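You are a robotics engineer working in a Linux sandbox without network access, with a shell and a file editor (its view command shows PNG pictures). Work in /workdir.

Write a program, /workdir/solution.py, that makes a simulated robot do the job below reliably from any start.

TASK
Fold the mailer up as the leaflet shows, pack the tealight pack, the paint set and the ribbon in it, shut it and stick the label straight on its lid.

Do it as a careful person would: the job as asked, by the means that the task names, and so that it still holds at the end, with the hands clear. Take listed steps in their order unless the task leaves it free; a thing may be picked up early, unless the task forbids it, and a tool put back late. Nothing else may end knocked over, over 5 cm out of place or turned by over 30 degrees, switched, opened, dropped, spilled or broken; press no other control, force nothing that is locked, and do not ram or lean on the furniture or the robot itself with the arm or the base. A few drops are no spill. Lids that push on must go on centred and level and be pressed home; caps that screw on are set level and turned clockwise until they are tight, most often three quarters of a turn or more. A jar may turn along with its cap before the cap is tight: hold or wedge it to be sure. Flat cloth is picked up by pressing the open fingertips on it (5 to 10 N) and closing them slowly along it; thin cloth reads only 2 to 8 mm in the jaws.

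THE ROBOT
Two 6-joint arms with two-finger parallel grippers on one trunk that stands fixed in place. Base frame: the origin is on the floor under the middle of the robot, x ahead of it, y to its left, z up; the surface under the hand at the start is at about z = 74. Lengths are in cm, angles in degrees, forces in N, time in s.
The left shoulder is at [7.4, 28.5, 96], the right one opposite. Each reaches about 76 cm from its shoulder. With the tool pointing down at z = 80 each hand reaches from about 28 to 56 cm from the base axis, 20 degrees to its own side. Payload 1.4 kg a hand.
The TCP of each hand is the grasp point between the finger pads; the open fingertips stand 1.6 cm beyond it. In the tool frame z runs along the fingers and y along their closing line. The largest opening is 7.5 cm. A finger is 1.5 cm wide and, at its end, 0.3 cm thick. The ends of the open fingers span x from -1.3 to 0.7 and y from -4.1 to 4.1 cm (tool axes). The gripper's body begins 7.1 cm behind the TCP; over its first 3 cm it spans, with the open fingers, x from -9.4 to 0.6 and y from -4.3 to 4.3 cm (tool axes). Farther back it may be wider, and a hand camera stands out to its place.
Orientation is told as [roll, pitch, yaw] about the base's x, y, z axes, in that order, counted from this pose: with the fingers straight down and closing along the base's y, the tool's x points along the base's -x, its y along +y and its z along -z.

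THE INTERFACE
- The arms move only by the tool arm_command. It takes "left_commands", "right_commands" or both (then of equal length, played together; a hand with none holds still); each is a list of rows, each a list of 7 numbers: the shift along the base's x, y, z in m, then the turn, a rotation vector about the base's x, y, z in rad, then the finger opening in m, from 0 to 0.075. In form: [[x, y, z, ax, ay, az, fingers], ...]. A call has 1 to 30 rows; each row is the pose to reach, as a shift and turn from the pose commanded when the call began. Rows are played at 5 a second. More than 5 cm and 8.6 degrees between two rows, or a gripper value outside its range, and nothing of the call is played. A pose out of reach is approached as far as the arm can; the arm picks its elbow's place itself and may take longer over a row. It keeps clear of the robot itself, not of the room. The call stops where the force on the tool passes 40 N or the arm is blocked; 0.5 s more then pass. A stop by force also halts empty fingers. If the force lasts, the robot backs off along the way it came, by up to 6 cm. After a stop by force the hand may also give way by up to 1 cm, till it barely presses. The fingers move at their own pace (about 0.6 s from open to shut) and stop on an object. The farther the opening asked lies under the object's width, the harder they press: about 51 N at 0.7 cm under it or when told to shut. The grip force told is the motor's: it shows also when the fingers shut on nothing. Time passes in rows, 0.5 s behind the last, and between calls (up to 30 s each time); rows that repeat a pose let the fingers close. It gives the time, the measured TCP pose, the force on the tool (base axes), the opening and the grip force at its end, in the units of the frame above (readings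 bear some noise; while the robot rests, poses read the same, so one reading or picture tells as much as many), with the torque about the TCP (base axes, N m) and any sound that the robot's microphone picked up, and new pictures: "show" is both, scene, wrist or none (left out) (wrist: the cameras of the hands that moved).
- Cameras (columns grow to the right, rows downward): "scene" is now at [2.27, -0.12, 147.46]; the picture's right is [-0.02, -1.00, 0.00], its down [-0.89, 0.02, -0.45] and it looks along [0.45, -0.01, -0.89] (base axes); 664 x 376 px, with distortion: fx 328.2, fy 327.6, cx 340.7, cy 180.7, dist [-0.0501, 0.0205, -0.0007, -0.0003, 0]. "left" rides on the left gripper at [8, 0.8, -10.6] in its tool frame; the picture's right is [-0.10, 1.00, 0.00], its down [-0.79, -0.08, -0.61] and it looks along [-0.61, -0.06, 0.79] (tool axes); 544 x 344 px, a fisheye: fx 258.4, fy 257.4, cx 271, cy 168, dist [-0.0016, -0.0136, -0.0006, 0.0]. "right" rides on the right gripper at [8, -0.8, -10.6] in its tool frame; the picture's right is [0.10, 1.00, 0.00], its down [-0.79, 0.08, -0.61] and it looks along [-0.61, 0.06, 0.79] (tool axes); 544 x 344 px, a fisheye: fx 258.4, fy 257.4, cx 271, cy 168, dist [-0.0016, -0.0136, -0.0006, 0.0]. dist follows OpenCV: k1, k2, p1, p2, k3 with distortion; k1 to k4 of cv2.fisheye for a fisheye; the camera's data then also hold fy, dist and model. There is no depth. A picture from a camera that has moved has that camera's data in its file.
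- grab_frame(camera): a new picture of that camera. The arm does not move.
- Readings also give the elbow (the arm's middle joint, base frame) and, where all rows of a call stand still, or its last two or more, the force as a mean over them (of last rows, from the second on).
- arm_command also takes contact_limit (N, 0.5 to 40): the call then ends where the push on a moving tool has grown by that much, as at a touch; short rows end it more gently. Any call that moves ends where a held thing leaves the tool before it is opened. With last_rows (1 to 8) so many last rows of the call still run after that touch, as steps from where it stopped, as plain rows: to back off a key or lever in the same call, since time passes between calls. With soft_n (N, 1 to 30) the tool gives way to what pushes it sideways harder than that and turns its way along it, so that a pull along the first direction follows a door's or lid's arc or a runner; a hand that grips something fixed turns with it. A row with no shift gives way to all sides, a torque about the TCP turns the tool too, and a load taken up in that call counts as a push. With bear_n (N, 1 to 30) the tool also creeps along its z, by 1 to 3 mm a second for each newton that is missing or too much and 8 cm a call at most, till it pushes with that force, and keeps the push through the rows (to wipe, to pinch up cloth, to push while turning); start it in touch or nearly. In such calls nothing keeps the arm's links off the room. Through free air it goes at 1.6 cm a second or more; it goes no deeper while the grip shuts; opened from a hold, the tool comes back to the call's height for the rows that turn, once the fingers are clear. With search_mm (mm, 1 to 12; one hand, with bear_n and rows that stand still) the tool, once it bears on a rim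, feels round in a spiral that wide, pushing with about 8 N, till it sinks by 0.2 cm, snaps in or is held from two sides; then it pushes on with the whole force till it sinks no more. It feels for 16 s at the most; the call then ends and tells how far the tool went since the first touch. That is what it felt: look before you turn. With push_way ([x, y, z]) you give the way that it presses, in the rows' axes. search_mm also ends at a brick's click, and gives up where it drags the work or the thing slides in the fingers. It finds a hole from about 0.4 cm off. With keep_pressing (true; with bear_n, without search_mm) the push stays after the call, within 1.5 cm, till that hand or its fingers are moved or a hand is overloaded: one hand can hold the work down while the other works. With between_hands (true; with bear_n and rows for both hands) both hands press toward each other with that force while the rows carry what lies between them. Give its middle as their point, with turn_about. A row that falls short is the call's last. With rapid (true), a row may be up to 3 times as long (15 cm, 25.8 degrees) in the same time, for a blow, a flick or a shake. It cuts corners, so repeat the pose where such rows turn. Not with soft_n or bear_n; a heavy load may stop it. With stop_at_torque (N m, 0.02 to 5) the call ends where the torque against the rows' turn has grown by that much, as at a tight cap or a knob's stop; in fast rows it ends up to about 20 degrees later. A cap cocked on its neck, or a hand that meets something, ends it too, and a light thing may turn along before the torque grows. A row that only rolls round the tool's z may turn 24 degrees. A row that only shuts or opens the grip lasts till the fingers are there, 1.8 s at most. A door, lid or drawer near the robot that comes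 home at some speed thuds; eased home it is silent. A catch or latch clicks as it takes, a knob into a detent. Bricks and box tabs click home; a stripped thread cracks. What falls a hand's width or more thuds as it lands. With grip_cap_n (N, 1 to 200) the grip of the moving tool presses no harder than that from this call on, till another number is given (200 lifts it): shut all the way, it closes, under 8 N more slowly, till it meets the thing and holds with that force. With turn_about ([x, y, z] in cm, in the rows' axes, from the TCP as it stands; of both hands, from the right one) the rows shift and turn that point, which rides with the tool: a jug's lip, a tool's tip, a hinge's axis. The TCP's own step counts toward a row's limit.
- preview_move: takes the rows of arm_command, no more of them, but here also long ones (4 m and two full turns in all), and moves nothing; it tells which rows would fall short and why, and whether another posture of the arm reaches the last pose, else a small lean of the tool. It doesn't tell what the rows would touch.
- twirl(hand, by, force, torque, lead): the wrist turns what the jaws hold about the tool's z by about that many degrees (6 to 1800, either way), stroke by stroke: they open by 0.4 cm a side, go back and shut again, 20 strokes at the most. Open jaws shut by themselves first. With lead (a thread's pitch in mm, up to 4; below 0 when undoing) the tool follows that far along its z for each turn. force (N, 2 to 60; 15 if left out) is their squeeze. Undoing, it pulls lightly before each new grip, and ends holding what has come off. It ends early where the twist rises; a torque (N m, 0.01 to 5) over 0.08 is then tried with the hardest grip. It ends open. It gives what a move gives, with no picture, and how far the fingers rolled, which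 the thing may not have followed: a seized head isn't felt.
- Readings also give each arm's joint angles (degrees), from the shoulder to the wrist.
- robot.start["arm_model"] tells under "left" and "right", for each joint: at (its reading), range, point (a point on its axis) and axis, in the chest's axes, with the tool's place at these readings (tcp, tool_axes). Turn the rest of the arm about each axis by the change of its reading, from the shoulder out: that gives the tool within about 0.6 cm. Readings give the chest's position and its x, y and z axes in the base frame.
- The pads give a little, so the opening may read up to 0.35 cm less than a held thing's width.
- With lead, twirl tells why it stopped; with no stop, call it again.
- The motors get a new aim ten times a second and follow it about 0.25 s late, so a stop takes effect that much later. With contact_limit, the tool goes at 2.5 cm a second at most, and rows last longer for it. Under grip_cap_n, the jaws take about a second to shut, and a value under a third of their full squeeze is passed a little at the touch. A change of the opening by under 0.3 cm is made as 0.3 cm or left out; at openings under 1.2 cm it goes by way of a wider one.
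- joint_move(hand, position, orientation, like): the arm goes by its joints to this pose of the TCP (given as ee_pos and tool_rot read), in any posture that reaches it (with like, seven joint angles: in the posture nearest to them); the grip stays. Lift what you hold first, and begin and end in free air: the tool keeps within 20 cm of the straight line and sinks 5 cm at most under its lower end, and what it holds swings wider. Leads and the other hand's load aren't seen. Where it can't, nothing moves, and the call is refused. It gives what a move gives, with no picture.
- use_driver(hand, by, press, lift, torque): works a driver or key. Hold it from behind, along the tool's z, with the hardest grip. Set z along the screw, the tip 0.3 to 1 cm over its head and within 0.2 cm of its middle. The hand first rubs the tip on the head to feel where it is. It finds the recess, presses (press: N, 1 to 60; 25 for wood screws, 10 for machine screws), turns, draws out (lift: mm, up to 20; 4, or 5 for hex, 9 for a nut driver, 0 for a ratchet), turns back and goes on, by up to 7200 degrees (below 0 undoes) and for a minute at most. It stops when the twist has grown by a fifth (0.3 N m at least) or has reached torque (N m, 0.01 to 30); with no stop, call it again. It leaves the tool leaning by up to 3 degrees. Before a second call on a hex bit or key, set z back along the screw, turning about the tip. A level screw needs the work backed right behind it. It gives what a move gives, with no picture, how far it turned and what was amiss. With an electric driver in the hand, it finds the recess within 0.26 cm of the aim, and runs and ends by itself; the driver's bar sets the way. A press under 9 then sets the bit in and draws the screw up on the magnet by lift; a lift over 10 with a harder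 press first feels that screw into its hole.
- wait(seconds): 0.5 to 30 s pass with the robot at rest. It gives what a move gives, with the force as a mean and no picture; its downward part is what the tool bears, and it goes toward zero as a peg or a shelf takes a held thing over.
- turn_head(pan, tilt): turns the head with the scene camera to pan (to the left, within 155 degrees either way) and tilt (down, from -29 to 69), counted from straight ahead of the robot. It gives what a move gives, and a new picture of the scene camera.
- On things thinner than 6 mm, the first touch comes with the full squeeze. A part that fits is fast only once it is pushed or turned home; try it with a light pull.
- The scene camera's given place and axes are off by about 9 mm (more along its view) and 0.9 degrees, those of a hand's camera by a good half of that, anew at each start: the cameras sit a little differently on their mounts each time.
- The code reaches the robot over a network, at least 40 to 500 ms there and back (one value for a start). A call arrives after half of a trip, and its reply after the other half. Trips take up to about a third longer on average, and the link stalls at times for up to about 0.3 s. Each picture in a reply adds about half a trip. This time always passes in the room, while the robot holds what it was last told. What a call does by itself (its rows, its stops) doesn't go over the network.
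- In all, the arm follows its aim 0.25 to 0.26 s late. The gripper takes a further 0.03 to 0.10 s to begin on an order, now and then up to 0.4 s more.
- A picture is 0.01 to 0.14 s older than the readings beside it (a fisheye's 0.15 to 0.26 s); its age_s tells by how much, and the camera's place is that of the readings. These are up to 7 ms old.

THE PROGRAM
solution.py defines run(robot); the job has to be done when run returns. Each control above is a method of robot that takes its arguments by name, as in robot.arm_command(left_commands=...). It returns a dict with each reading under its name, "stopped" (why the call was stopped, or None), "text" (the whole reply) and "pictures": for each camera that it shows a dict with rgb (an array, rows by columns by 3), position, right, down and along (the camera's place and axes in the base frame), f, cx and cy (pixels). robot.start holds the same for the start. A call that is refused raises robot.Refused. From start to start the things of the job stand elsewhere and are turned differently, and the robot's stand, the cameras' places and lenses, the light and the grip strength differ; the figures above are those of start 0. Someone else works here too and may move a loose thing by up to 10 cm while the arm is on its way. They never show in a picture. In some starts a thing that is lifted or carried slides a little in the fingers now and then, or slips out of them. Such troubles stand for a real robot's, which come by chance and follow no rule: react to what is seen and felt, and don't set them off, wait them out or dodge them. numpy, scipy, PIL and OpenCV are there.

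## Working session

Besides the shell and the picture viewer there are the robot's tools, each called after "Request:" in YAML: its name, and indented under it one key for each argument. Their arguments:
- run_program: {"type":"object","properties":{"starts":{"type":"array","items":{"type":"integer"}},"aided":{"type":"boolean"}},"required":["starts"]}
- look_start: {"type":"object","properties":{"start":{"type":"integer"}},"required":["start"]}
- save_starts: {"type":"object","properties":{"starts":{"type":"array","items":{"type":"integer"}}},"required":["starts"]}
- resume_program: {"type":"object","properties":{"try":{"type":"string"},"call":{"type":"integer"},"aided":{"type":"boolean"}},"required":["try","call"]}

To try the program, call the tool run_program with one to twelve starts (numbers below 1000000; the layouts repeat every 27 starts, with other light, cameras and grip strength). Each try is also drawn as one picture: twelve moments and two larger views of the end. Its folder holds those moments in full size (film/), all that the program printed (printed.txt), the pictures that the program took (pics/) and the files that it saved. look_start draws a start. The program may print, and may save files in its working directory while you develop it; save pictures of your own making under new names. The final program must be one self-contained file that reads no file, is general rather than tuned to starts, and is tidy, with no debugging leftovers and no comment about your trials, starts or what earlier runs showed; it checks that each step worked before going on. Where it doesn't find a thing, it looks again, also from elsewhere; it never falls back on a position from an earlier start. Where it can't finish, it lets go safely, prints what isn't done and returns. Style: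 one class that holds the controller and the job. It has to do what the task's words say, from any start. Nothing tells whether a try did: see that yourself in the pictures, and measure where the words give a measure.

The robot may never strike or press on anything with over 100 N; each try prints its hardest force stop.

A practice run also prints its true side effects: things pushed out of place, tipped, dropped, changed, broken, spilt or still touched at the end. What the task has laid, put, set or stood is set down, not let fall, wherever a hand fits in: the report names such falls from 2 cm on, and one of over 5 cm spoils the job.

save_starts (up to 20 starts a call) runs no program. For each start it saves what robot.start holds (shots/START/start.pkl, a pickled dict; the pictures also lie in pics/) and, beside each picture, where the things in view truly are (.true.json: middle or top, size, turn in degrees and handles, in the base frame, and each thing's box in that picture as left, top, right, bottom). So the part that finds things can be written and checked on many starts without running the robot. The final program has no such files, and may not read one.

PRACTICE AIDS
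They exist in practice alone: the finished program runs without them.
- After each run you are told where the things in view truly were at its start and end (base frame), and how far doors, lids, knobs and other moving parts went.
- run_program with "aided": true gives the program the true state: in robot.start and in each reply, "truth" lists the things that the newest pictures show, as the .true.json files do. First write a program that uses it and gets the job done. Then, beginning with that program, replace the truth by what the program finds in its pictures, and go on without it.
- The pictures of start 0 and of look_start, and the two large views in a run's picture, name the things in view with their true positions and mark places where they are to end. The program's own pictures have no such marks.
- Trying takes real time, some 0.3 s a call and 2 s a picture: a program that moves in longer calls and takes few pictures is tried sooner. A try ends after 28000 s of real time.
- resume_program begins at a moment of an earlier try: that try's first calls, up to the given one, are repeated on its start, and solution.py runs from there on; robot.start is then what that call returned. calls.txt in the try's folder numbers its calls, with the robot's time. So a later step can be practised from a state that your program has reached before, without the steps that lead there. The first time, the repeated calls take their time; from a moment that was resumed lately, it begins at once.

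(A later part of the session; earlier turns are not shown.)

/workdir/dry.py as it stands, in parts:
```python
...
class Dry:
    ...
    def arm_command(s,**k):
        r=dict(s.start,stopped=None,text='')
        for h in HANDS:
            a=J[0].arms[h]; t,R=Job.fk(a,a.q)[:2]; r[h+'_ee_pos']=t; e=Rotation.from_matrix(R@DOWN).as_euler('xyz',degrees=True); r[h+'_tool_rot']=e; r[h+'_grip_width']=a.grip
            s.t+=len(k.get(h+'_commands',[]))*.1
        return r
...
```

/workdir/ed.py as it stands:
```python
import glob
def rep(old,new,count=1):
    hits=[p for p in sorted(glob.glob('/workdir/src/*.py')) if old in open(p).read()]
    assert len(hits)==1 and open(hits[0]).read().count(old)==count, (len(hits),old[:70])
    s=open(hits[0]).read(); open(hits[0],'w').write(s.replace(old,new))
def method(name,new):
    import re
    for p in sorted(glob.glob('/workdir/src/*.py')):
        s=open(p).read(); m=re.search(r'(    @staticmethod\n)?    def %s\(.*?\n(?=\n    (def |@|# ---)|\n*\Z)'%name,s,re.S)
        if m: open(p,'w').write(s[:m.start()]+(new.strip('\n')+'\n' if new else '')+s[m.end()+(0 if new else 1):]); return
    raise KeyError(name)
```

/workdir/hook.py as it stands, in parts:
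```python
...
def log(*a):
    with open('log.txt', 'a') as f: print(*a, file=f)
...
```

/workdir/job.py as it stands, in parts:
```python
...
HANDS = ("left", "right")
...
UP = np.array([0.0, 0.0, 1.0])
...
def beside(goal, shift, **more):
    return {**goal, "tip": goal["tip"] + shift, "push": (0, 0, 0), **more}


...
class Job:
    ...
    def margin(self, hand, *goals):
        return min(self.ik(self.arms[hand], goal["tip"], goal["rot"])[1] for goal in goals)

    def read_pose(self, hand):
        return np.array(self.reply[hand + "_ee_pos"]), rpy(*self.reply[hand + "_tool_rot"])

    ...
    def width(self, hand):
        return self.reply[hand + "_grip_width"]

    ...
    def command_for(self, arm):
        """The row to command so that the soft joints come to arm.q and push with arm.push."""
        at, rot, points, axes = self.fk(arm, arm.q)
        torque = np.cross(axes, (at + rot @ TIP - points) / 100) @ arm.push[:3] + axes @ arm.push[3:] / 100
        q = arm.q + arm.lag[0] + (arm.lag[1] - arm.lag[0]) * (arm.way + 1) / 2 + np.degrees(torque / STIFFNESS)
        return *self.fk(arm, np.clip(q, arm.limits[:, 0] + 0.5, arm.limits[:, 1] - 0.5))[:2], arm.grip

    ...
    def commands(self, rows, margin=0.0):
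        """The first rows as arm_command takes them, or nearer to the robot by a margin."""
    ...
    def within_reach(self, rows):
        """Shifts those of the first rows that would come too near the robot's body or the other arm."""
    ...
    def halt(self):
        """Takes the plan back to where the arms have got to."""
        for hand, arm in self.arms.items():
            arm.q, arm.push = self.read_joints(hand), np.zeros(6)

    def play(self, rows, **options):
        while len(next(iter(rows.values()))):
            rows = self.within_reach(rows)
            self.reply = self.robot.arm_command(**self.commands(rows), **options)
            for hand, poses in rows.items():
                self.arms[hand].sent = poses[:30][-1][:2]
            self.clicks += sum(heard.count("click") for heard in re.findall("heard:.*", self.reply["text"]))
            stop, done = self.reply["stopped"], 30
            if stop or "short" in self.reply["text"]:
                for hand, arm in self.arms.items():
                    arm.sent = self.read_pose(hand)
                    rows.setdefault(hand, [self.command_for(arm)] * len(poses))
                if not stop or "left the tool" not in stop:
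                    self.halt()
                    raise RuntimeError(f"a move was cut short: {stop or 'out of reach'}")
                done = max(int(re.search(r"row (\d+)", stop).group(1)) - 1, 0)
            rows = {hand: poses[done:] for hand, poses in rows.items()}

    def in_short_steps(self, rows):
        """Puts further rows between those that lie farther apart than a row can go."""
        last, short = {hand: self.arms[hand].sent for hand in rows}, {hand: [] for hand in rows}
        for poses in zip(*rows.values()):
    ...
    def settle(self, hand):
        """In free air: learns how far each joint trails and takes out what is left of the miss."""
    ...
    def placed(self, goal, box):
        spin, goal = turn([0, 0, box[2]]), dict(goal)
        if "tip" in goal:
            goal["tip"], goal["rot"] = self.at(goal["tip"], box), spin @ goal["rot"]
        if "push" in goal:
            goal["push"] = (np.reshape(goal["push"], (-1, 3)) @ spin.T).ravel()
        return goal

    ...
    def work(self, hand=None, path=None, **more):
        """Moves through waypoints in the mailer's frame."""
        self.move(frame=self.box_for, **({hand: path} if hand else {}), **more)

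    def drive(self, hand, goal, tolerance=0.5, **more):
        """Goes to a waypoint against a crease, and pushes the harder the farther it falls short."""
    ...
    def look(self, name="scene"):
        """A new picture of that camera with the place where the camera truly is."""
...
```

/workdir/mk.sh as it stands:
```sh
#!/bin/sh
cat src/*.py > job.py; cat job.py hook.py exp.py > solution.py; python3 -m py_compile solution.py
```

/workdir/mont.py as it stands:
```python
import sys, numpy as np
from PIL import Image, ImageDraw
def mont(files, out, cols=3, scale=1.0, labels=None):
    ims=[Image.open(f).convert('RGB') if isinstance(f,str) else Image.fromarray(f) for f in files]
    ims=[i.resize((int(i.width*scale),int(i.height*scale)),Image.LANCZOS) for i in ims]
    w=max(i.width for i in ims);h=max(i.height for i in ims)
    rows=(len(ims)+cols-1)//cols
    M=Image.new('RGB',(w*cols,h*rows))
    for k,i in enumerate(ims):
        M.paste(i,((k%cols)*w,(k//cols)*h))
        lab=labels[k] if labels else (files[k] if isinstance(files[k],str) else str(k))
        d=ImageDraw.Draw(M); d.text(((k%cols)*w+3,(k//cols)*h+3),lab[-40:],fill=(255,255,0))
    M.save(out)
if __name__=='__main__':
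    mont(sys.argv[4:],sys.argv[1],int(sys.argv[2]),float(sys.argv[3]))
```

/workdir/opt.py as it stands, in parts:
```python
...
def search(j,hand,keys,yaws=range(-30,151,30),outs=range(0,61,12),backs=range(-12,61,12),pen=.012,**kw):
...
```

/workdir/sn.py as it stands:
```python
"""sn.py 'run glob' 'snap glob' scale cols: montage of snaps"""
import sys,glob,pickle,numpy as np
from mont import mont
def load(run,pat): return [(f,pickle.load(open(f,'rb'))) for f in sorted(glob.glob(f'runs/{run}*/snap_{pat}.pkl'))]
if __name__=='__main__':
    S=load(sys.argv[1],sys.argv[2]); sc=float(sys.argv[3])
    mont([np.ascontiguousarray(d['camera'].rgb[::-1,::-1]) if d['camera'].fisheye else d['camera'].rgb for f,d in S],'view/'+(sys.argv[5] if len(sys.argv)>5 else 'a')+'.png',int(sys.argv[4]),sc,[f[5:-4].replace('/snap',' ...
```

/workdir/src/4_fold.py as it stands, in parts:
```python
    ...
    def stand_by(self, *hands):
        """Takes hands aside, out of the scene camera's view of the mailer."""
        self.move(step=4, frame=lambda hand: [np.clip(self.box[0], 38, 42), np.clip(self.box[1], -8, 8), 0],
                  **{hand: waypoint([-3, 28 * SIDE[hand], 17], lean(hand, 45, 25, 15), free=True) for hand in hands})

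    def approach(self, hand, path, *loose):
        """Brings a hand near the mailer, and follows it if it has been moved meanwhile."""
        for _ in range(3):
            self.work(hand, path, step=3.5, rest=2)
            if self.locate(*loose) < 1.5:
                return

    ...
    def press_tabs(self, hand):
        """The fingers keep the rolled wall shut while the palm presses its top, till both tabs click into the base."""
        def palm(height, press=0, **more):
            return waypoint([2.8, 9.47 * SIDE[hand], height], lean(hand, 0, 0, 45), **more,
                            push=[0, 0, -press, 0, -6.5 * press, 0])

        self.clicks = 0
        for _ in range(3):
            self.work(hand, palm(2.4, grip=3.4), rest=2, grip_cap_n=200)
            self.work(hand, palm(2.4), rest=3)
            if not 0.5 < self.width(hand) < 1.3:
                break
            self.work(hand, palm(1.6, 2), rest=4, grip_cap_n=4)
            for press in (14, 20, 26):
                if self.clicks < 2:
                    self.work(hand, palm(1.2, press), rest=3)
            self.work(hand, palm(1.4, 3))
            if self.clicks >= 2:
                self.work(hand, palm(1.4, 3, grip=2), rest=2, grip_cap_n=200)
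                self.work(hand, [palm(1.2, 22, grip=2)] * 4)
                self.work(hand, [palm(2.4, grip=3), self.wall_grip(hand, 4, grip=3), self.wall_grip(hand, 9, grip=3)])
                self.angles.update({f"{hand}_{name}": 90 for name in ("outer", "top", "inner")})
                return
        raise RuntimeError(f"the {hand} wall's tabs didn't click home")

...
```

Request:
resume_program:
  try: "092_start9"
  call: 192
  aided: true

```text
start 9: the program ran to its end; ended at 258 s after 23 calls; force stops 0; side effects: parcel front is still touched; picture: runs/096_start9/film.png
truly, at the start (base frame, cm): mailer middle [40.0, 1.7, 74.1], turned -66.0 degrees; tealight pack middle [63.8, -29.8, 75.9], turned 107.0 degrees; mailer inside top [40.3, 1.8, 74.3], turned -66.0 degrees; paint set middle [55.1, -32.1, 75.9], turned 100.0 degrees; ribbon middle [46.4, -34.3, 75.8], turned 104.0 degrees; label middle [49.5, 41.0, 81.5], turned -90.0 degrees; mailer left front ear middle [27.2, 9.2, 74.1], turned to -0.0 degrees (shut 90.0, open 0.0); mailer left outer wall middle [34.7, 13.6, 74.1], turned to -0.0 degrees (shut 90.0, open 0.0); mailer left wall top middle [33.3, 16.8, 74.1], turned to 0.0 degrees (shut 90.0, open 0.0); mailer front wall middle [31.9, -1.9, 74.1], turned to 0.0 degrees (shut 90.0, open 0.0); mailer left inner wall middle [31.9, 19.9, 74.1], turned to 0.0 degrees (shut 90.0, open 0.0); mailer left back ear middle [43.1, 16.1, 74.1], turned to 0.0 degrees (shut 90.0, open 0.0); mailer back wall middle [48.0, 5.2, 74.1], turned to -0.0 degrees (shut 90.0, open 0.0); mailer right front ear middle [36.8, -12.8, 74.1], turned to -0.0 degrees (shut 90.0, open 0.0); mailer right outer wall middle [45.2, -10.2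, 74.1], turned to -0.0 degrees (shut 90.0, open 0.0); mailer left lid wing middle [51.5, 18.8, 74.1], turned to 0.0 degrees (shut 90.0, open 0.0)
truly, at the end (base frame, cm): mailer middle [40.2, 1.7, 74.1], turned -88.0 degrees; tealight pack middle [63.8, -29.8, 75.9], turned 107.0 degrees; mailer inside top [40.6, 1.7, 74.3], turned -88.0 degrees; paint set middle [55.1, -32.1, 75.9], turned 100.0 degrees; ribbon middle [46.4, -34.3, 75.8], turned 104.0 degrees; mailer right outer wall middle [40.5, -8.2, 77.3], turned to 89.6 degrees (shut 90.0, open 0.0); mailer right back ear middle [43.7, -7.7, 77.3], turned to 89.5 degrees (shut 90.0, open 0.0); mailer right wall top middle [40.5, -7.8, 80.5], turned to 80.0 degrees (shut 90.0, open 0.0); mailer right front ear middle [37.4, -7.9, 77.1], turned to 89.5 degrees (shut 90.0, open 0.0); mailer left front ear middle [34.2, 13.5, 77.2], turned to -1.3 degrees (shut 90.0, open 0.0); mailer front wall middle [34.6, 1.5, 77.3], turned to 90.7 degrees (shut 90.0, open 0.0); mailer left outer wall middle [39.8, 14.7, 74.2], turned to 0.6 degrees (shut 90.0, open 0.0); mailer right lid wing middle [47.1, -9.2, 85.9], turned to -2.6 degrees (shut 90.0, open 0.0); mailer back wall middle [46.0, 1.8, 77.3], turned to 87.9 degrees (shut 90.0, open 0.0); mailer left wall top middle [39.7, 18.2, 74.2], turned to 1.2 degrees (shut 90.0, open 0.0); mailer left back ear middle [46.5, 13.7, 77.1], turned to -20.4 degrees (shut 90.0, open 0.0)
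truly, parts that move: mailer left front ear turns from 90 (shut) to 0 (open) degrees: -0 at the start, -1.3 to -0 on the way, -1.3 at the end; mailer left outer wall turns from 90 (shut) to 0 (open) degrees: -0 at the start, -0 to 2.4 on the way, 0.6 at the end; mailer left wall top turns from 90 (shut) to 0 (open) degrees: 0 at the start, 0 to 7.2 on the way, 1.2 at the end; mailer front wall turns from 90 (shut) to 0 (open) degrees: 0 at the start, 0 to 92.5 on the way, 90.7 at the end; mailer left inner wall turns from 90 (shut) to 0 (open) degrees: 0 at the start, 0 to 6.3 on the way, 1.3 at the end; mailer left back ear turns from 90 (shut) to 0 (open) degrees: 0 at the start, -20.4 to 0 on the way, -20.4 at the end; mailer back wall turns from 90 (shut) to 0 (open) degrees: -0 at the start, -0 to 88.9 on the way, 87.9 at the end; mailer right front ear turns from 90 (shut) to 0 (open) degrees: -0 at the start, -0 to 93 on the way, 89.5 at the end
```

```bash
cd /workdir; sed -n '/fit 2/,$p' runs/096_start9/log.txt | cut -c1-260
```

```text
    fit 2 moved [2.18 0.33 2.35] err [ 0.15 -0.08  0.08] {} 171 0
[204] roll_side:1097  ri=50 ro=89 rfe=91 rt=98 rbe=90 | d[-0.1,0.2,1] R[-0.2,-8.4,2.9]F[-2,0,1]g3.9/1
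[206] press_tabs:1109  ri=56 | d[-0.1,0.2,1] R[2.3,-8.4,2.4]F[0,1,0]g3.6/0
[208] press_tabs:1110  ri=103 rt=77 | d[0.1,0.3,2] R[2.5,-9.2,2.4]F[-1,0,3]g0.9/54
[210] press_tabs:1113  ri=100 rt=80 | d[0.1,0.3,2] R[2.5,-9.3,2.2]F[-4,-2,9]g0.9/6 heard: click, click
[212] press_tabs:1117   | d[0.1,0.3,2] R[2.6,-9.3,2.0]F[-3,-1,8]g0.9/6
[214] press_tabs:1119   | d[0.1,0.3,2] R[2.6,-9.1,2.2]F[0,-1,-1]g2.0/0 right hand out of reach, approached as far as the arm can: row 1 (row 1: the arm can't take that pose from this posture; short by 0.0 cm and 4.0 degrees)
FAILED ['run:1553', '<lambda>:1469', 'fold_side:1128', 'press_tabs:1119', 'work:385', 'move:1521', 'move:265', 'play:1515', 'play:328'] RuntimeError('a move was cut short: out of reach')
```

```bash
cd /workdir; tail -8 runs/096_start9/calls.txt | cut -c1-600; grep -h "can't take that pose" runs/*/log.txt | cut -c1-220 | head
```

```text
208 253.2 s arm_command
209 253.2 s preview_move
210 254.8 s arm_command
211 254.9 s preview_move
212 255.9 s arm_command
213 255.9 s preview_move
214 258.2 s arm_command
215 258.2 s grab_frame
[214] press_tabs:1119   | d[0.1,0.3,2] R[2.6,-9.1,2.2]F[0,-1,-1]g2.0/0 right hand out of reach, approached as far as the arm can: row 1 (row 1: the arm can't take that pose from this posture; short by 0.0 cm and 4.0 degr
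```

```bash
cd /workdir; cat > exp.py <<'E'
def run(robot):
    def show(o): print(o['right_ee_pos'], o['right_tool_rot'], o['right_wrist_force'], o['right_grip_width'], o['right_joint angles'], o['time_s'], re.findall('.*(?:short|reach|stopped).*', o['text']))
    show(robot.start)
    rows = [[0, 0, 0, 0, 0, 0, 0.02]] * 2
    print(robot.preview_move(right_commands=rows)['text'][:300])
    o = robot.arm_command(right_commands=rows, grip_cap_n=200); show(o); print(o['text'][:700])
    show(robot.arm_command(right_commands=rows))
    show(robot.arm_command(right_commands=[[0, 0, 0.02, 0, 0, 0, 0.02]] * 3))
E
./mk.sh
```

```text
(no output)
```

Request:
resume_program:
  try: "096_start9"
  call: 212

```text
start 9: the program ran to its end; ended at 260 s after 4 calls; force stops 0; side effects: parcel front is still touched; parcel right inner is still touched; picture: runs/097_start9/film.png
truly, at the start (base frame, cm): mailer middle [40.0, 1.7, 74.1], turned -66.0 degrees; tealight pack middle [63.8, -29.8, 75.9], turned 107.0 degrees; mailer inside top [40.3, 1.8, 74.3], turned -66.0 degrees; paint set middle [55.1, -32.1, 75.9], turned 100.0 degrees; ribbon middle [46.4, -34.3, 75.8], turned 104.0 degrees; label middle [49.5, 41.0, 81.5], turned -90.0 degrees; mailer left front ear middle [27.2, 9.2, 74.1], turned to -0.0 degrees (shut 90.0, open 0.0); mailer left outer wall middle [34.7, 13.6, 74.1], turned to -0.0 degrees (shut 90.0, open 0.0); mailer left wall top middle [33.3, 16.8, 74.1], turned to 0.0 degrees (shut 90.0, open 0.0); mailer front wall middle [31.9, -1.9, 74.1], turned to 0.0 degrees (shut 90.0, open 0.0); mailer left inner wall middle [31.9, 19.9, 74.1], turned to 0.0 degrees (shut 90.0, open 0.0); mailer left back ear middle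 [43.1, 16.1, 74.1], turned to 0.0 degrees (shut 90.0, open 0.0); mailer back wall middle [48.0, 5.2, 74.1], turned to -0.0 degrees (shut 90.0, open 0.0); mailer right front ear middle [36.8, -12.8, 74.1], turned to -0.0 degrees (shut 90.0, open 0.0); mailer right outer wall middle [45.2, -10.2, 74.1], turned to -0.0 degrees (shut 90.0, open 0.0); mailer left lid wing middle [51.5, 18.8, 74.1], turned to 0.0 degrees (shut 90.0, open 0.0)
truly, at the end (base frame, cm): mailer middle [40.2, 1.7, 74.1], turned -89.0 degrees; tealight pack middle [63.8, -29.8, 75.9], turned 107.0 degrees; mailer inside top [40.6, 1.7, 74.3], turned -89.0 degrees; paint set middle [55.1, -32.1, 75.9], turned 100.0 degrees; ribbon middle [46.4, -34.3, 75.8], turned 104.0 degrees; mailer right outer wall middle [40.4, -8.2, 77.3], turned to 89.7 degrees (shut 90.0, open 0.0); mailer right front ear middle [37.3, -7.9, 77.1], turned to 89.5 degrees (shut 90.0, open 0.0); mailer right back ear middle [43.7, -7.8, 77.3], turned to 89.5 degrees (shut 90.0, open 0.0); mailer right wall top middle [40.4, -7.9, 80.5], turned to 80.8 degrees (shut 90.0, open 0.0); mailer left front ear middle [34.2, 13.5, 77.2], turned to -1.3 degrees (shut 90.0, open 0.0); mailer front wall middle [34.6, 1.5, 77.3], turned to 90.8 degrees (shut 90.0, open 0.0); mailer left outer wall middle [39.8, 14.7, 74.2], turned to 0.6 degrees (shut 90.0, open 0.0); mailer left wall top middle [39.7, 18.1, 74.2], turned to 1.2 degrees (shut 90.0, open 0.0); mailer right lid wing middle [47.0, -9.2, 85.9], turned to -2.6 degrees (shut 90.0, open 0.0); mailer back wall middle [45.9, 1.8, 77.3], turned to 88.0 degrees (shut 90.0, open 0.0); mailer left back ear middle [46.5, 13.7, 77.1], turned to -20.4 degrees (shut 90.0, open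 0.0)
truly, parts that move: mailer left front ear turns from 90 (shut) to 0 (open) degrees: -0 at the start, -1.3 to -0 on the way, -1.3 at the end; mailer left outer wall turns from 90 (shut) to 0 (open) degrees: -0 at the start, -0 to 2.4 on the way, 0.6 at the end; mailer left wall top turns from 90 (shut) to 0 (open) degrees: 0 at the start, 0 to 7.2 on the way, 1.2 at the end; mailer front wall turns from 90 (shut) to 0 (open) degrees: 0 at the start, 0 to 92.5 on the way, 90.8 at the end; mailer left inner wall turns from 90 (shut) to 0 (open) degrees: 0 at the start, 0 to 6.3 on the way, 1.3 at the end; mailer left back ear turns from 90 (shut) to 0 (open) degrees: 0 at the start, -20.4 to 0 on the way, -20.4 at the end; mailer back wall turns from 90 (shut) to 0 (open) degrees: -0 at the start, -0 to 88.9 on the way, 88 at the end; mailer right front ear turns from 90 (shut) to 0 (open) degrees: -0 at the start, -0 to 93 on the way, 89.5 at the end
[41.26, -7.23, 77.63] [2.5, -46.8, -1.5] [-3.4, -0.9, 8.5] 0.94 [40.5, 30.5, 0.0, 129.0, -19.3, 117.1, 30.9] 255.9 []
every row is in reach
[41.27, -7.11, 77.79] [2.5, -47.0, -1.5] [-1.0, 0.4, 0.2] 2.03 [40.6, 30.3, 0.0, 128.9, -19.2, 117.2, 30.9] 257.8 ["right hand out of reach, approached as far as the arm can: row 1 (row 1: the arm can't take that pose from this posture; short by 0.0 cm and 4.0 degrees)"]
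time_s: 257.8
left_ee_pos: [34.19, 8.21, 77.73]
left_tool_rot: [1.1, -29.6, -93.1]
left_wrist_force: [-0.1, 1.3, 15.5]
left_mean force: [0.28, 1.45, 16.64]
left_torque: [-0.14, -0.15, 0.05]
left_grip_width: 0.21
left_grip_force: 54.5
left_joint angles: [31.7, 26.0, 0.0, 124.1, 13.7, 64.8, -57.5]
left_elbow: [17.6, 22.91, 119.69]
right_ee_pos: [41.27, -7.11, 77.79]
right_tool_rot: [2.5, -47.0, -1.5]
right_wrist_force: [-1.0, 0.4, 0.2]
right_mean force: [-0.35, -0.15, 0.18]
right_torque: [0.03, 0.03, 0.01]
right_grip_width: 2.03
right_grip_force: 0.1
right_joint angles: [40.6, 30.3, 0.0, 128.9, -19.2, 117.2, 30.9]
right_elbow: [17.59, -20.01, 118.79]
right hand out of reach, approached as far 
[41.27, -7.11, 77.79] [2.5, -47.0, -1.5] [-0.2, 0.1, 0.6] 2.03 [40.6, 30.3, 0.0, 128.9, -19.2, 117.2, 30.9] 258.7 []
[40.41, -7.86, 77.39] [3.3, -47.2, -1.9] [0.9, 1.3, -0.7] 2.03 [40.5, 29.6, 0.0, 132.5, -22.6, 116.9, 30.9] 259.9 []
```

```bash
cd /workdir; cat runs/097_start9/printed.txt | cut -c1-400
```

```text
[41.26, -7.23, 77.63] [2.5, -46.8, -1.5] [-3.4, -0.9, 8.5] 0.94 [40.5, 30.5, 0.0, 129.0, -19.3, 117.1, 30.9] 255.9 []
every row is in reach
[41.27, -7.11, 77.79] [2.5, -47.0, -1.5] [-1.0, 0.4, 0.2] 2.03 [40.6, 30.3, 0.0, 128.9, -19.2, 117.2, 30.9] 257.8 ["right hand out of reach, approached as far as the arm can: row 1 (row 1: the arm can't take that pose from this posture; short by 0.0 cm and 4.0 degrees)"]
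time_s: 257.8
left_ee_pos: [34.19, 8.21, 77.73]
left_tool_rot: [1.1, -29.6, -93.1]
left_wrist_force: [-0.1, 1.3, 15.5]
left_mean force: [0.28, 1.45, 16.64]
left_torque: [-0.14, -0.15, 0.05]
left_grip_width: 0.21
left_grip_force: 54.5
left_joint angles: [31.7, 26.0, 0.0, 124.1, 13.7, 64.8, -57.5]
left_elbow: [17.6, 22.91, 119.69]
right_ee_pos: [41.27, -7.11, 77.79]
right_tool_rot: [2.5, -47.0, -1.5]
right_wrist_force: [-1.0, 0.4, 0.2]
right_mean force: [-0.35, -0.15, 0.18]
right_torque: [0.03, 0.03, 0.01]
right_grip_width: 2.03
right_grip_force: 0.1
right_joint angles: [40.6, 30.3, 0.0, 128.9, -19.2, 117.2, 30.9]
right_elbow: [17.59, -20.01, 118.79]
right hand out of reach, approached as far 
[41.27, -7.11, 77.79] [2.5, -47.0, -1.5] [-0.2, 0.1, 0.6] 2.03 [40.6, 30.3, 0.0, 128.9, -19.2, 117.2, 30.9] 258.7 []
[40.41, -7.86, 77.39] [3.3, -47.2, -1.9] [0.9, 1.3, -0.7] 2.03 [40.5, 29.6, 0.0, 132.5, -22.6, 116.9, 30.9] 259.9 []
```

```bash
cd /workdir; python3 - <<'E'
from ed import *
method('play','''
    def play(self, rows, **options):
        while len(next(iter(rows.values()))):
            rows = self.within_reach(rows)
            self.reply = self.robot.arm_command(**self.commands(rows), **options)
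            text, stop = self.reply["text"], self.reply["stopped"]
            self.clicks += sum(heard.count("click") for heard in re.findall("heard:.*", text))
            short = re.search(r"row (\\d+).*short by ([\\d.]+) cm and ([\\d.]+) degrees", text)
            done = int(short[1]) if short else 30
            for hand, poses in rows.items():
                self.arms[hand].sent = poses[:done][-1][:2]
            if stop or short and (float(short[2]) > 0.6 or float(short[3]) > 8):
                for hand, arm in self.arms.items():
                    arm.sent = self.read_pose(hand)
                    rows.setdefault(hand, [self.command_for(arm)] * len(poses))
                if not stop or "left the tool" not in stop:
                    self.halt()
                    raise RuntimeError(f"a move was cut short: {stop or 'out of reach'}")
                done = max(int(re.search(r"row (\\d+)", stop)[1]) - 1, 0)
            rows = {hand: poses[done:] for hand, poses in rows.items()}
''')
rep('''            self.work(hand, palm(1.4, 3))
            if self.clicks >= 2:
                self.work(hand, palm(1.4, 3, grip=2), rest=2, grip_cap_n=200)
                self.work(hand, [palm(1.2, 22, grip=2)] * 4)
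''','''            self.work(hand, palm(2))
            if self.clicks >= 2:
                self.work(hand, palm(2.2, grip=2), rest=2, grip_cap_n=200)
                self.work(hand, palm(1.2, 22, grip=2), rest=3)
''')
E
grep -h "left the tool" runs/*/log.txt | cut -c1-250 | head -3
cat > exp.py <<'E'
RESUME=('/workdir/runs/092_start2/ck_front.pkl','front'); UNTIL='front'
def trial(self, hand, tilt, top=11, w=7.1):
    def straddle(angle, *args, **more):
        goal = self.straddle(hand, angle, *args, span=w, **more)
        return {**goal, "tip": goal["tip"] + [0.8, 0, 0]}
    log('--- trial', hand, tilt, 'margin %.1f' % self.margin(hand, self.placed(straddle(-8), self.box), self.placed(straddle(top), self.box)))
    toe = beside(straddle(-8, grip=w), [-1.8, 0, 0.7])
    self.approach(hand, beside(toe, 7 * UP, free=True), "front")
    self.work(hand, beside(toe, 1.2 * UP))
    self.settle(hand)
    self.work(hand, beside(toe, -0.8 * UP, step=1))
    self.drive(hand, beside(toe, [1.8, 0, -0.8], push=[2, 0, 0], step=0.6), 0.3)
    self.work(hand, [straddle(tilt, 6, grip=w, rows=3), straddle(tilt, 20, grip=w)])
    self.work(hand, dict(grip=w - 0.5), rest=4, grip_cap_n=8)
    self.work(hand, straddle(3, 20, 16, grip=w - 0.8, rows=4))
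    self.work(hand, straddle(top, 20, 28, rows=4), rest=3)
    self.work(hand, straddle(3, 10, grip=7.5), rest=3, grip_cap_n=200)
    self.work(hand, [straddle(0, grip=7.5), beside(straddle(0, grip=7.5), 5 * UP)])
def extra(j):
    j.stand_by(*HANDS)
    for hand in HANDS:
        for tilt in (-3, -4.5, -6):
            trial(j, hand, tilt)
        j.stand_by(hand)
E
./mk.sh; grep '== front' runs/092_start{0,2}/log.txt
```

```text
[310] fold_tuck:1230  T=150 | d[-0.1,0.2,1] L[3.8,0.6,13.7]F[-1,1,2]g2.5/1 stopped in row 13 (left hand): the held thing left the tool; the commanded pose is now the
runs/092_start0/log.txt:== front call 57 t=91 cpu=10 [35.16  4.6   4.71] 
runs/092_start2/log.txt:== front call 57 t=76 cpu=10 [ 41.33 -14.82  26.22] 
```

Request:
resume_program:
  try: "092_start2"
  call: 57
  aided: true

```text
start 2: the program ran to its end; ended at 169 s after 109 calls; force stops 1, the hardest at 40 N; side effects: none; picture: runs/098_start2/film.png
truly, at the start (base frame, cm): mailer middle [42.1, -15.1, 74.1], turned -64.0 degrees; tealight pack middle [37.3, -41.8, 75.9], turned -108.0 degrees; mailer inside top [42.4, -14.9, 74.3], turned -64.0 degrees; paint set middle [45.7, -45.0, 75.9], turned -115.0 degrees; ribbon middle [54.1, -48.1, 75.8], turned -111.0 degrees; label middle [49.5, 26.0, 81.5], turned -90.0 degrees; mailer left inner wall middle [33.3, 2.8, 74.1], turned to 0.0 degrees (shut 90.0, open 0.0); mailer left wall top middle [34.8, -0.3, 74.1], turned to 0.0 degrees (shut 90.0, open 0.0); mailer left front ear middle [29.0, -8.1, 74.1], turned to -0.0 degrees (shut 90.0, open 0.0); mailer left outer wall middle [36.4, -3.4, 74.1], turned to -0.0 degrees (shut 90.0, open 0.0); mailer left back ear middle [44.6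, -0.5, 74.1], turned to 0.0 degrees (shut 90.0, open 0.0); mailer front wall middle [34.2, -19.0, 74.1], turned to 0.0 degrees (shut 90.0, open 0.0); mailer back wall middle [50.0, -11.2, 74.1], turned to -0.0 degrees (shut 90.0, open 0.0); mailer left lid wing middle [52.9, 2.5, 74.1], turned to 0.0 degrees (shut 90.0, open 0.0); project board middle [45.7, -45.0, 74.4], turned -111.0 degrees; mailer lid middle [57.7, -7.5, 74.1], turned to -0.0 degrees (shut 90.0, open 0.0)
truly, at the end (base frame, cm): mailer middle [42.5, -14.7, 74.2], turned -65.0 degrees; tealight pack middle [37.3, -41.8, 75.9], turned -108.0 degrees; mailer inside top [42.9, -14.6, 74.3], turned -65.0 degrees; paint set middle [45.7, -45.0, 75.9], turned -115.0 degrees; ribbon middle [54.1, -48.1, 75.8], turned -111.0 degrees; label middle [49.5, 26.0, 81.5], turned -90.0 degrees; mailer front wall middle [34.6, -18.4, 74.2], turned to 0.1 degrees (shut 90.0, open 0.0); mailer right front ear middle [39.7, -29.3, 74.2], turned to 0.0 degrees (shut 90.0, open 0.0); mailer right outer wall middle [48.0, -26.5, 74.2], turned to 0.0 degrees (shut 90.0, open 0.0); mailer right wall top middle [49.5, -29.7, 74.2], turned to -0.0 degrees (shut 90.0, open 0.0); mailer left front ear middle [29.6, -7.5, 74.2], turned to 0.0 degrees (shut 90.0, open 0.0); mailer right inner wall middle [50.9, -32.8, 74.2], turned to -0.0 degrees (shut 90.0, open 0.0); mailer back wall middle [50.5, -11.0, 74.2], turned to -0.0 degrees (shut 90.0, open 0.0); mailer left outer wall middle [37.0, -2.9, 74.2], turned to 0.0 degrees (shut 90.0, open 0.0); mailer right back ear middle [55.4, -21.9, 74.2], turned to 0.0 degrees (shut 90.0, open 0.0); label feeder middle [54.5, 26.0, 77.7], turned -90.0 degrees
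truly, parts that move: mailer left inner wall turns from 90 (shut) to 0 (open) degrees: 0 at the start, 0 to 0 on the way, 0 at the end; mailer left wall top turns from 90 (shut) to 0 (open) degrees: 0 at the start, 0 to 0 on the way, 0 at the end; mailer left front ear turns from 90 (shut) to 0 (open) degrees: -0 at the start, -0 to -0 on the way, 0 at the end; mailer left outer wall turns from 90 (shut) to 0 (open) degrees: -0 at the start, -0 to -0 on the way, 0 at the end; mailer left back ear turns from 90 (shut) to 0 (open) degrees: 0 at the start, 0 to 0 on the way, 0 at the end; mailer front wall turns from 90 (shut) to 0 (open) degrees: 0 at the start, 0 to 14.4 on the way, 0.1 at the end; mailer back wall turns from 90 (shut) to 0 (open) degrees: -0 at the start, -0 to -0 on the way, -0 at the end; mailer left lid wing turns from 90 (shut) to 0 (open) degrees: 0 at the start, 0 to 0 on the way, 0 at the end
```

```bash
cd /workdir; grep -v 'stand_by\|fit ' runs/098_start2/log.txt | sed 's/trial:[0-9]*//' | cut -c1-130
```

```text
== front call 57 t=76 cpu=1 [ 41.33 -14.82  26.22] 
[59] extra:1587   | d[0.0,0.0,0] L[12.7,32.6,17.1]F[0,-1,0]g0.0/42 R[-12.1,-17.8,16.9]F[0,1,0]g0.0/41
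--- trial left -3 margin 7.7
[61]    | d[0.0,0.0,0] L[-9.7,3.6,7.7]F[-1,1,0]g7.1/0
[64]    | d[-0.0,0.1,-0] L[-9.8,3.6,1.8]F[1,0,1]g7.1/0
[72]    | d[-0.0,0.1,-0] L[-9.6,3.0,0.8]F[-1,0,4]g7.1/0
[74]    | d[-0.0,0.1,-0] L[-9.3,3.1,0.6]F[-5,1,2]g7.1/2
[76]    | d[-0.0,0.1,-0] L[-9.2,3.1,0.6]F[-6,-1,4]g7.1/2
[78]    | d[-0.0,0.1,-0] L[-9.1,3.2,0.6]F[-7,-3,2]g7.2/4
[80]    | d[-0.0,0.1,-0] L[-9.0,3.2,0.6]F[-9,-1,2]g7.2/4
[82]    | d[-0.0,0.1,-0] L[-8.9,3.2,0.6]F[-10,-2,3]g7.2/5
[84]    | d[-0.0,0.1,-0] L[-9.1,3.7,-0.1]F[-1,-3,17]g7.1/0
[86]    | d[-0.1,0.1,-0] L[-8.9,3.7,-0.1]F[0,-3,16]g6.7/8
[88]   F=6 | d[-0.1,0.1,-0] L[-8.6,3.8,0.2]F[-3,-3,17]g6.7/7
[90]   F=0 | d[-0.1,0.1,-0] L[-7.6,3.8,0.4]F[-2,-2,19]g4.4/0
[92]    | d[-0.0,0.1,-0] L[-8.7,3.5,0.7]F[2,-2,8]g7.5/0
[94]    | d[-0.0,0.2,-0] L[-7.7,3.6,5.2]F[-1,-1,-1]g7.5/0
--- trial left -4.5 margin 7.7
[96]    | d[-0.0,0.2,-0] L[-9.4,3.7,7.4]F[0,-1,0]g7.1/0
[99]    | d[-0.1,0.1,0] L[-9.5,3.2,2.3]F[0,0,0]g7.1/0
[107]    | d[-0.1,0.1,0] L[-9.7,3.0,0.8]F[0,2,7]g7.1/0
[109]    | d[-0.1,0.1,0] L[-8.6,3.1,0.7]F[-3,0,4]g7.1/2
[111]    | d[-0.1,0.1,0] L[-8.1,3.1,0.8]F[-3,-1,3]g7.1/1
[113]    | d[-0.0,0.2,-0] L[-8.8,3.8,-0.1]F[1,-3,17]g7.1/0
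[115]    | d[-0.0,0.2,-0] L[-8.8,3.8,-0.1]F[0,-3,16]g6.9/7
[117]   F=6 | d[-0.0,0.2,-0] L[-8.4,3.9,0.2]F[-1,-2,17]g6.9/5
[119]   F=14 | d[-0.0,0.2,-0] L[-8.3,4.0,0.6]F[-3,-3,20]g6.6/9
[121]   F=0 | d[0.1,0.2,-0] L[-8.7,3.7,0.7]F[1,-2,8]g7.5/0
[123]    | d[0.1,0.2,-0] L[-7.8,3.7,5.3]F[0,0,-1]g7.5/0
--- trial left -6 margin 7.7
[125]    | d[0.1,0.2,-0] L[-9.5,3.6,7.7]F[0,1,0]g7.1/0
[128]    | d[-0.0,0.0,0] L[-9.5,3.4,2.0]F[0,0,0]g7.1/0
[130]    | d[-0.0,0.0,0] L[-9.6,3.3,0.8]F[0,2,7]g7.1/0
[132]    | d[-0.0,0.0,0] L[-8.5,3.2,0.7]F[-3,0,5]g7.1/2
[134]    | d[-0.0,0.0,0] L[-8.3,3.3,0.7]F[-3,0,5]g7.1/2
[136]    | d[-0.0,0.0,0] L[-8.3,3.3,0.7]F[-4,0,4]g7.1/1
[138]    | d[-0.0,0.0,0] L[-8.1,3.3,0.8]F[-4,-1,6]g7.1/2
[140]    | d[0.1,0.1,0] L[-8.9,3.7,-0.1]F[3,-3,16]g7.1/0
[142]    | d[0.1,0.1,0] L[-9.0,3.8,-0.1]F[1,-1,16]g6.5/3
[144]   F=5 | d[0.1,0.1,-0] L[-8.6,3.9,0.2]F[-3,-2,17]g6.2/7
[146]   F=0 | d[0.1,0.1,-0] L[-7.5,4.0,0.3]F[0,-2,17]g3.6/0
[148]    | d[0.2,0.2,-1] L[-9.0,3.7,0.7]F[0,-1,8]g7.5/0
[150]    | d[0.2,0.2,-1] L[-7.8,3.6,5.5]F[0,0,0]g7.5/0
[152] extra:1591   | d[0.2,0.2,-1] L[12.4,32.6,17.3]F[2,0,0]g0.0/38
--- trial right -3 margin 1.3
[154]    | d[0.2,0.2,-1] R[-9.8,-3.5,7.4]F[0,0,0]g7.1/0
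[157]    | d[-0.1,0.0,-0] R[-9.7,-3.5,1.8]F[0,0,1]g7.1/0
[165]    | d[-0.1,0.0,-0] R[-9.6,-3.4,0.8]F[0,1,2]g7.1/0 stopped in row 3 (right hand): the force on the tool passed its limit at 
FAILED ['run:1557', 'extra:1590', '', 'work:387', 'move:1523', 'move:265', 'play:1517', 'play:330'] RuntimeError('a move was cut s
```

```bash
cd /workdir; cat > exp.py <<'E'
RESUME=('/workdir/runs/092_start2/ck_front.pkl','front'); UNTIL='front'
def trial(self, hand, cap, top=10, tilt=-5):
    def F(): return [t['now'] for t in self.robot.truth if t['name'] == 'mailer front wall'][0]
    def note(a): out.append('%d:%.2f/%.0f F%.0f' % (a, self.width(hand), self.reply[hand + '_grip_force'], F()))
    out = []
    flat = self.straddle(hand, tilt, span=7.2, grip=7.4)
    self.approach(hand, beside(flat, 7 * UP, free=True), "front")
    self.work(hand, beside(flat, 1.5 * UP))
    self.settle(hand)
    self.work(hand, [{**flat, "step": 1}, self.straddle(hand, tilt, 20, span=7.2, grip=7.4)]); note(tilt)
    self.work(hand, dict(grip=0), rest=6, grip_cap_n=cap); note(tilt)
    for a in (-4, -3, -2, -1, 1, 4, 7, top):
        self.work(hand, self.straddle(hand, a, 20, np.clip(10 + 2 * a, 0, 28), rows=2), rest=1); note(a)
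    self.work(hand, self.straddle(hand, 3, 10, grip=7.5), rest=3, grip_cap_n=200)
    self.work(hand, [self.straddle(hand, 0, grip=7.5), beside(self.straddle(hand, 0, grip=7.5), 5 * UP)])
    log('---', hand, cap, *out)
def extra(j):
    j.stand_by(*HANDS)
    for cap in (2, 3, 4, 5, 6, 8):
        trial(j, 'left', cap)
E
./mk.sh
```

```text
(no output)
```

Request:
resume_program:
  try: "092_start2"
  call: 57
  aided: true

```text
start 2: the program ran to its end; ended at 275 s after 206 calls; force stops 0; side effects: none; picture: runs/099_start2/film.png
truly, at the start (base frame, cm): mailer middle [42.1, -15.1, 74.1], turned -64.0 degrees; tealight pack middle [37.3, -41.8, 75.9], turned -108.0 degrees; mailer inside top [42.4, -14.9, 74.3], turned -64.0 degrees; paint set middle [45.7, -45.0, 75.9], turned -115.0 degrees; ribbon middle [54.1, -48.1, 75.8], turned -111.0 degrees; label middle [49.5, 26.0, 81.5], turned -90.0 degrees; mailer left inner wall middle [33.3, 2.8, 74.1], turned to 0.0 degrees (shut 90.0, open 0.0); mailer left wall top middle [34.8, -0.3, 74.1], turned to 0.0 degrees (shut 90.0, open 0.0); mailer left front ear middle [29.0, -8.1, 74.1], turned to -0.0 degrees (shut 90.0, open 0.0); mailer left outer wall middle [36.4, -3.4, 74.1], turned to -0.0 degrees (shut 90.0, open 0.0); mailer left back ear middle [44.6, -0.5, 74.1], turned to 0.0 degrees (shut 90.0, open 0.0); mailer front wall middle [34.2, -19.0, 74.1], turned to 0.0 degrees (shut 90.0, open 0.0); mailer back wall middle [50.0, -11.2, 74.1], turned to -0.0 degrees (shut 90.0, open 0.0); mailer left lid wing middle [52.9, 2.5, 74.1], turned to 0.0 degrees (shut 90.0, open 0.0); project board middle [45.7, -45.0, 74.4], turned -111.0 degrees; mailer lid middle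 [57.7, -7.5, 74.1], turned to -0.0 degrees (shut 90.0, open 0.0)
truly, at the end (base frame, cm): mailer middle [42.1, -14.7, 74.2], turned -65.0 degrees; tealight pack middle [37.3, -41.8, 75.9], turned -108.0 degrees; mailer inside top [42.5, -14.6, 74.3], turned -65.0 degrees; paint set middle [45.7, -45.0, 75.9], turned -115.0 degrees; ribbon middle [54.1, -48.1, 75.8], turned -111.0 degrees; label middle [49.5, 26.0, 81.5], turned -90.0 degrees; mailer front wall middle [34.2, -18.4, 74.2], turned to 0.0 degrees (shut 90.0, open 0.0); mailer left front ear middle [29.2, -7.5, 74.2], turned to 0.1 degrees (shut 90.0, open 0.0); mailer left outer wall middle [36.7, -2.9, 74.2], turned to 0.0 degrees (shut 90.0, open 0.0); mailer left wall top middle [35.2, 0.2, 74.2], turned to -0.0 degrees (shut 90.0, open 0.0); mailer right front ear middle [39.3, -29.3, 74.2], turned to 0.0 degrees (shut 90.0, open 0.0); mailer left inner wall middle [33.8, 3.3, 74.2], turned to -0.0 degrees (shut 90.0, open 0.0); mailer back wall middle [50.1, -11.0, 74.2], turned to -0.0 degrees (shut 90.0, open 0.0); mailer left back ear middle [45.0, -0.2, 74.2], turned to 0.0 degrees (shut 90.0, open 0.0); project board middle [45.7, -45.0, 74.4], turned -111.0 degrees; mailer right outer wall middle [47.6, -26.5, 74.2], turned to 0.1 degrees (shut 90.0, open 0.0)
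truly, parts that move: mailer left inner wall turns from 90 (shut) to 0 (open) degrees: 0 at the start, 0 to 0 on the way, -0 at the end; mailer left wall top turns from 90 (shut) to 0 (open) degrees: 0 at the start, 0 to 0 on the way, -0 at the end; mailer left front ear turns from 90 (shut) to 0 (open) degrees: -0 at the start, -0 to 0.1 on the way, 0.1 at the end; mailer left outer wall turns from 90 (shut) to 0 (open) degrees: -0 at the start, -0 to -0 on the way, 0 at the end; mailer left back ear turns from 90 (shut) to 0 (open) degrees: 0 at the start, 0 to 0 on the way, 0 at the end; mailer front wall turns from 90 (shut) to 0 (open) degrees: 0 at the start, 0 to 9.4 on the way, 0 at the end; mailer back wall turns from 90 (shut) to 0 (open) degrees: -0 at the start, -0 to -0 on the way, -0 at the end; mailer left lid wing turns from 90 (shut) to 0 (open) degrees: 0 at the start, 0 to 0 on the way, 0 at the end
```

```bash
cd /workdir; grep -e '---\|FAILED' runs/099_start2/log.txt | cut -c1-230; grep -v 'stand_by\|fit ' runs/099_start2/log.txt | sed 's/trial:[0-9]*//' | cut -c1-100 | sed -n '33,48p'
```

```text
--- left 2 -5:7.36/0 F0 -5:7.10/3 F0 -4:7.10/3 F0 -3:6.30/7 F0 -2:5.60/10 F1 -1:5.07/13 F3 1:1.30/1 F0 4:0.00/31 F0 7:0.00/32 F0 10:0.00/32 F0
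--- left 3 -5:7.49/0 F0 -5:7.22/2 F0 -4:7.22/3 F0 -3:6.66/7 F0 -2:6.64/6 F0 -1:6.64/7 F1 1:6.64/6 F3 4:6.62/6 F6 7:6.62/5 F9 10:5.12/0 F0
--- left 4 -5:7.46/0 F0 -5:5.97/3 F0 -4:5.97/4 F0 -3:5.97/4 F0 -2:5.97/4 F1 -1:5.97/4 F2 1:5.97/4 F4 4:5.97/4 F7 7:3.82/0 F0 10:1.57/0 F0
--- left 5 -5:7.46/0 F0 -5:6.74/4 F0 -4:6.74/4 F0 -3:6.74/4 F0 -2:6.74/4 F0 -1:6.74/4 F1 1:6.72/3 F3 4:6.29/10 F7 7:6.05/8 F9 10:4.11/0 F0
--- left 6 -5:7.47/0 F0 -5:6.75/4 F0 -4:6.75/4 F0 -3:6.75/4 F0 -2:6.50/8 F0 -1:6.50/8 F1 1:6.48/8 F3 4:6.46/7 F6 7:6.46/6 F9 10:4.37/0 F0
--- left 8 -5:7.46/0 F0 -5:6.03/7 F0 -4:6.03/7 F0 -3:6.03/7 F0 -2:6.03/7 F1 -1:6.03/7 F1 1:6.02/7 F4 4:6.02/7 F6 7:6.02/6 F9 10:4.13/0 F0
[131]    | d[-0.2,0.0,0] L[-8.7,3.5,7.2]F[0,-2,-1]g7.5/0
[134]    | d[-0.1,0.0,0] L[-8.6,3.4,2.0]F[0,0,1]g7.5/0
[142]    | d[-0.1,0.0,0] L[-9.4,4.0,-0.3]F[2,2,21]g7.5/0
[144]    | d[-0.2,-0.1,0] L[-9.8,4.1,-0.3]F[1,0,20]g6.0/3
[146]    | d[-0.2,-0.1,0] L[-9.3,4.0,-0.2]F[-2,-3,18]g6.0/4
[148]    | d[-0.2,-0.1,0] L[-9.3,4.0,-0.2]F[-2,-3,19]g6.0/4
[150]    | d[-0.2,-0.1,0] L[-9.2,4.0,-0.1]F[-3,-2,18]g6.0/4
[152]   F=2 | d[-0.2,-0.1,0] L[-9.2,4.0,-0.0]F[-2,-2,19]g6.0/4
[154]   F=4 | d[-0.2,-0.1,0] L[-9.2,4.0,0.1]F[-1,-3,19]g6.0/4
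[156]   F=7 | d[-0.2,-0.1,0] L[-9.1,4.0,0.2]F[-3,-1,20]g6.0/4
[158]   F=0 | d[-0.3,-0.1,0] L[-8.3,4.0,0.2]F[-1,-2,18]g3.8/0
[160]    | d[-0.4,-0.1,0] L[-7.3,4.0,0.2]F[1,-3,15]g1.6/0
[162]    | d[-0.3,0.0,0] L[-9.7,4.0,0.7]F[-2,-2,9]g7.5/0
[164]    | d[-0.2,0.0,0] L[-8.6,3.5,5.6]F[-1,-1,0]g7.5/0
--- left 4 -5:7.46/0 F0 -5:5.97/3 F0 -4:5.97/4 F0 -3:5.97/4 F0 -2:5.97/4 F1 -1:5.97/4 F2 1:5.97/4 F4
[166]    | d[-0.2,0.0,0] L[-8.6,3.4,7.3]F[0,-1,-1]g7.5/0
```

```bash
cd /workdir; python3 - <<'E'
s=open('exp.py').read()
s=s.replace('''    self.work(hand, dict(grip=0), rest=6, grip_cap_n=cap); note(tilt)
    for a in (-4, -3, -2, -1, 1, 4, 7, top):
        self.work(hand, self.straddle(hand, a, 20, np.clip(10 + 2 * a, 0, 28), rows=2), rest=1); note(a)
''','''    self.work(hand, dict(grip=6.9), rest=2, grip_cap_n=cap); note(tilt)
    self.work(hand, self.straddle(hand, -3.5, 24, grip=6.9, rows=2)); note(-3.5)
    self.work(hand, dict(grip=0), rest=5); note(-3.5)
    for a in (1, 5, top):
        self.work(hand, self.straddle(hand, a, 24, np.clip(10 + 2 * a, 0, 28), rows=2), rest=1); note(a)
    if cap == 14: self.look(hand)
''').replace('(2, 3, 4, 5, 6, 8)','(8, 11, 14, 18, 11, 14)').replace('top=10','top=9')
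open('exp.py','w').write(s)
E
./mk.sh
```

```text
(no output)
```

Request:
resume_program:
  try: "092_start2"
  call: 57
  aided: true

```text
start 2: the program ran to its end; ended at 246 s after 172 calls; force stops 0; side effects: none; picture: runs/100_start2/film.png
truly, at the start (base frame, cm): mailer middle [42.1, -15.1, 74.1], turned -64.0 degrees; tealight pack middle [37.3, -41.8, 75.9], turned -108.0 degrees; mailer inside top [42.4, -14.9, 74.3], turned -64.0 degrees; paint set middle [45.7, -45.0, 75.9], turned -115.0 degrees; ribbon middle [54.1, -48.1, 75.8], turned -111.0 degrees; label middle [49.5, 26.0, 81.5], turned -90.0 degrees; mailer left inner wall middle [33.3, 2.8, 74.1], turned to 0.0 degrees (shut 90.0, open 0.0); mailer left wall top middle [34.8, -0.3, 74.1], turned to 0.0 degrees (shut 90.0, open 0.0); mailer left front ear middle [29.0, -8.1, 74.1], turned to -0.0 degrees (shut 90.0, open 0.0); mailer left outer wall middle [36.4, -3.4, 74.1], turned to -0.0 degrees (shut 90.0, open 0.0); mailer left back ear middle [44.6, -0.5, 74.1], turned to 0.0 degrees (shut 90.0, open 0.0); mailer front wall middle [34.2, -19.0, 74.1], turned to 0.0 degrees (shut 90.0, open 0.0); mailer back wall middle [50.0, -11.2, 74.1], turned to -0.0 degrees (shut 90.0, open 0.0); mailer left lid wing middle [52.9, 2.5, 74.1], turned to 0.0 degrees (shut 90.0, open 0.0); project board middle [45.7, -45.0, 74.4], turned -111.0 degrees; mailer lid middle [57.7, -7.5, 74.1], turned to -0.0 degrees (shut 90.0, open 0.0)
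truly, at the end (base frame, cm): mailer middle [41.0, -15.4, 74.2], turned -64.0 degrees; tealight pack middle [37.3, -41.8, 75.9], turned -108.0 degrees; mailer inside top [41.4, -15.3, 74.3], turned -64.0 degrees; paint set middle [45.7, -45.0, 75.9], turned -115.0 degrees; ribbon middle [54.1, -48.1, 75.8], turned -111.0 degrees; label middle [49.5, 26.0, 81.5], turned -90.0 degrees; mailer front wall middle [33.1, -19.3, 74.2], turned to 0.0 degrees (shut 90.0, open 0.0); mailer left front ear middle [27.9, -8.5, 74.2], turned to 0.0 degrees (shut 90.0, open 0.0); mailer left outer wall middle [35.3, -3.8, 74.2], turned to 0.0 degrees (shut 90.0, open 0.0); mailer left wall top middle [33.7, -0.6, 74.2], turned to 0.0 degrees (shut 90.0, open 0.0); mailer right front ear middle [38.5, -30.0, 74.2], turned to 0.0 degrees (shut 90.0, open 0.0); mailer back wall middle [48.9, -11.5, 74.2], turned to -0.0 degrees (shut 90.0, open 0.0); mailer left inner wall middle [32.2, 2.4, 74.2], turned to -0.0 degrees (shut 90.0, open 0.0); mailer left back ear middle [43.5, -0.8, 74.2], turned to 0.0 degrees (shut 90.0, open 0.0); mailer right outer wall middle [46.8, -27.1, 74.2], turned to 0.1 degrees (shut 90.0, open 0.0); project board middle [45.7, -45.0, 74.4], turned -111.0 degrees
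truly, parts that move: mailer left inner wall turns from 90 (shut) to 0 (open) degrees: 0 at the start, 0 to 0 on the way, -0 at the end; mailer left wall top turns from 90 (shut) to 0 (open) degrees: 0 at the start, 0 to 0 on the way, 0 at the end; mailer left front ear turns from 90 (shut) to 0 (open) degrees: -0 at the start, -0 to -0 on the way, 0 at the end; mailer left outer wall turns from 90 (shut) to 0 (open) degrees: -0 at the start, -0 to 0.1 on the way, 0 at the end; mailer left back ear turns from 90 (shut) to 0 (open) degrees: 0 at the start, 0 to 0 on the way, 0 at the end; mailer front wall turns from 90 (shut) to 0 (open) degrees: 0 at the start, 0 to 13.4 on the way, 0 at the end; mailer back wall turns from 90 (shut) to 0 (open) degrees: -0 at the start, -0 to -0 on the way, -0 at the end; mailer left lid wing turns from 90 (shut) to 0 (open) degrees: 0 at the start, 0 to 0 on the way, 0 at the end
```

```bash
cd /workdir; grep -e '---\|FAILED' runs/100_start2/log.txt | cut -c1-230; python3 sn.py 100 '*left' 1.4 2
```

```text
--- left 8 -5:7.36/0 F0 -5:6.90/3 F0 -3:6.88/2 F0 -3:6.61/7 F0 1:6.59/6 F3 5:6.58/5 F7 9:6.38/11 F11
--- left 11 -5:7.46/0 F0 -5:7.01/3 F0 -3:7.01/3 F0 -3:6.78/10 F0 1:6.77/9 F3 5:6.75/8 F7 9:6.74/7 F12
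--- left 14 -5:7.46/0 F0 -5:6.94/2 F0 -3:6.94/2 F0 -3:6.85/12 F0 1:6.83/11 F3 5:6.82/10 F8 9:6.70/11 F12
--- left 18 -5:7.47/0 F0 -5:6.98/3 F0 -3:6.98/3 F0 -3:6.11/15 F0 1:6.10/16 F4 5:5.89/16 F8 9:5.89/16 F12
--- left 11 -5:7.50/2 F0 -5:7.01/5 F0 -3:6.90/0 F0 -3:6.24/11 F0 1:6.22/10 F4 5:6.22/9 F8 9:6.21/9 F12
--- left 14 -5:7.50/1 F0 -5:6.93/6 F0 -3:6.85/0 F0 -3:6.72/10 F0 1:6.70/9 F4 5:6.59/11 F9 9:6.59/10 F13
```

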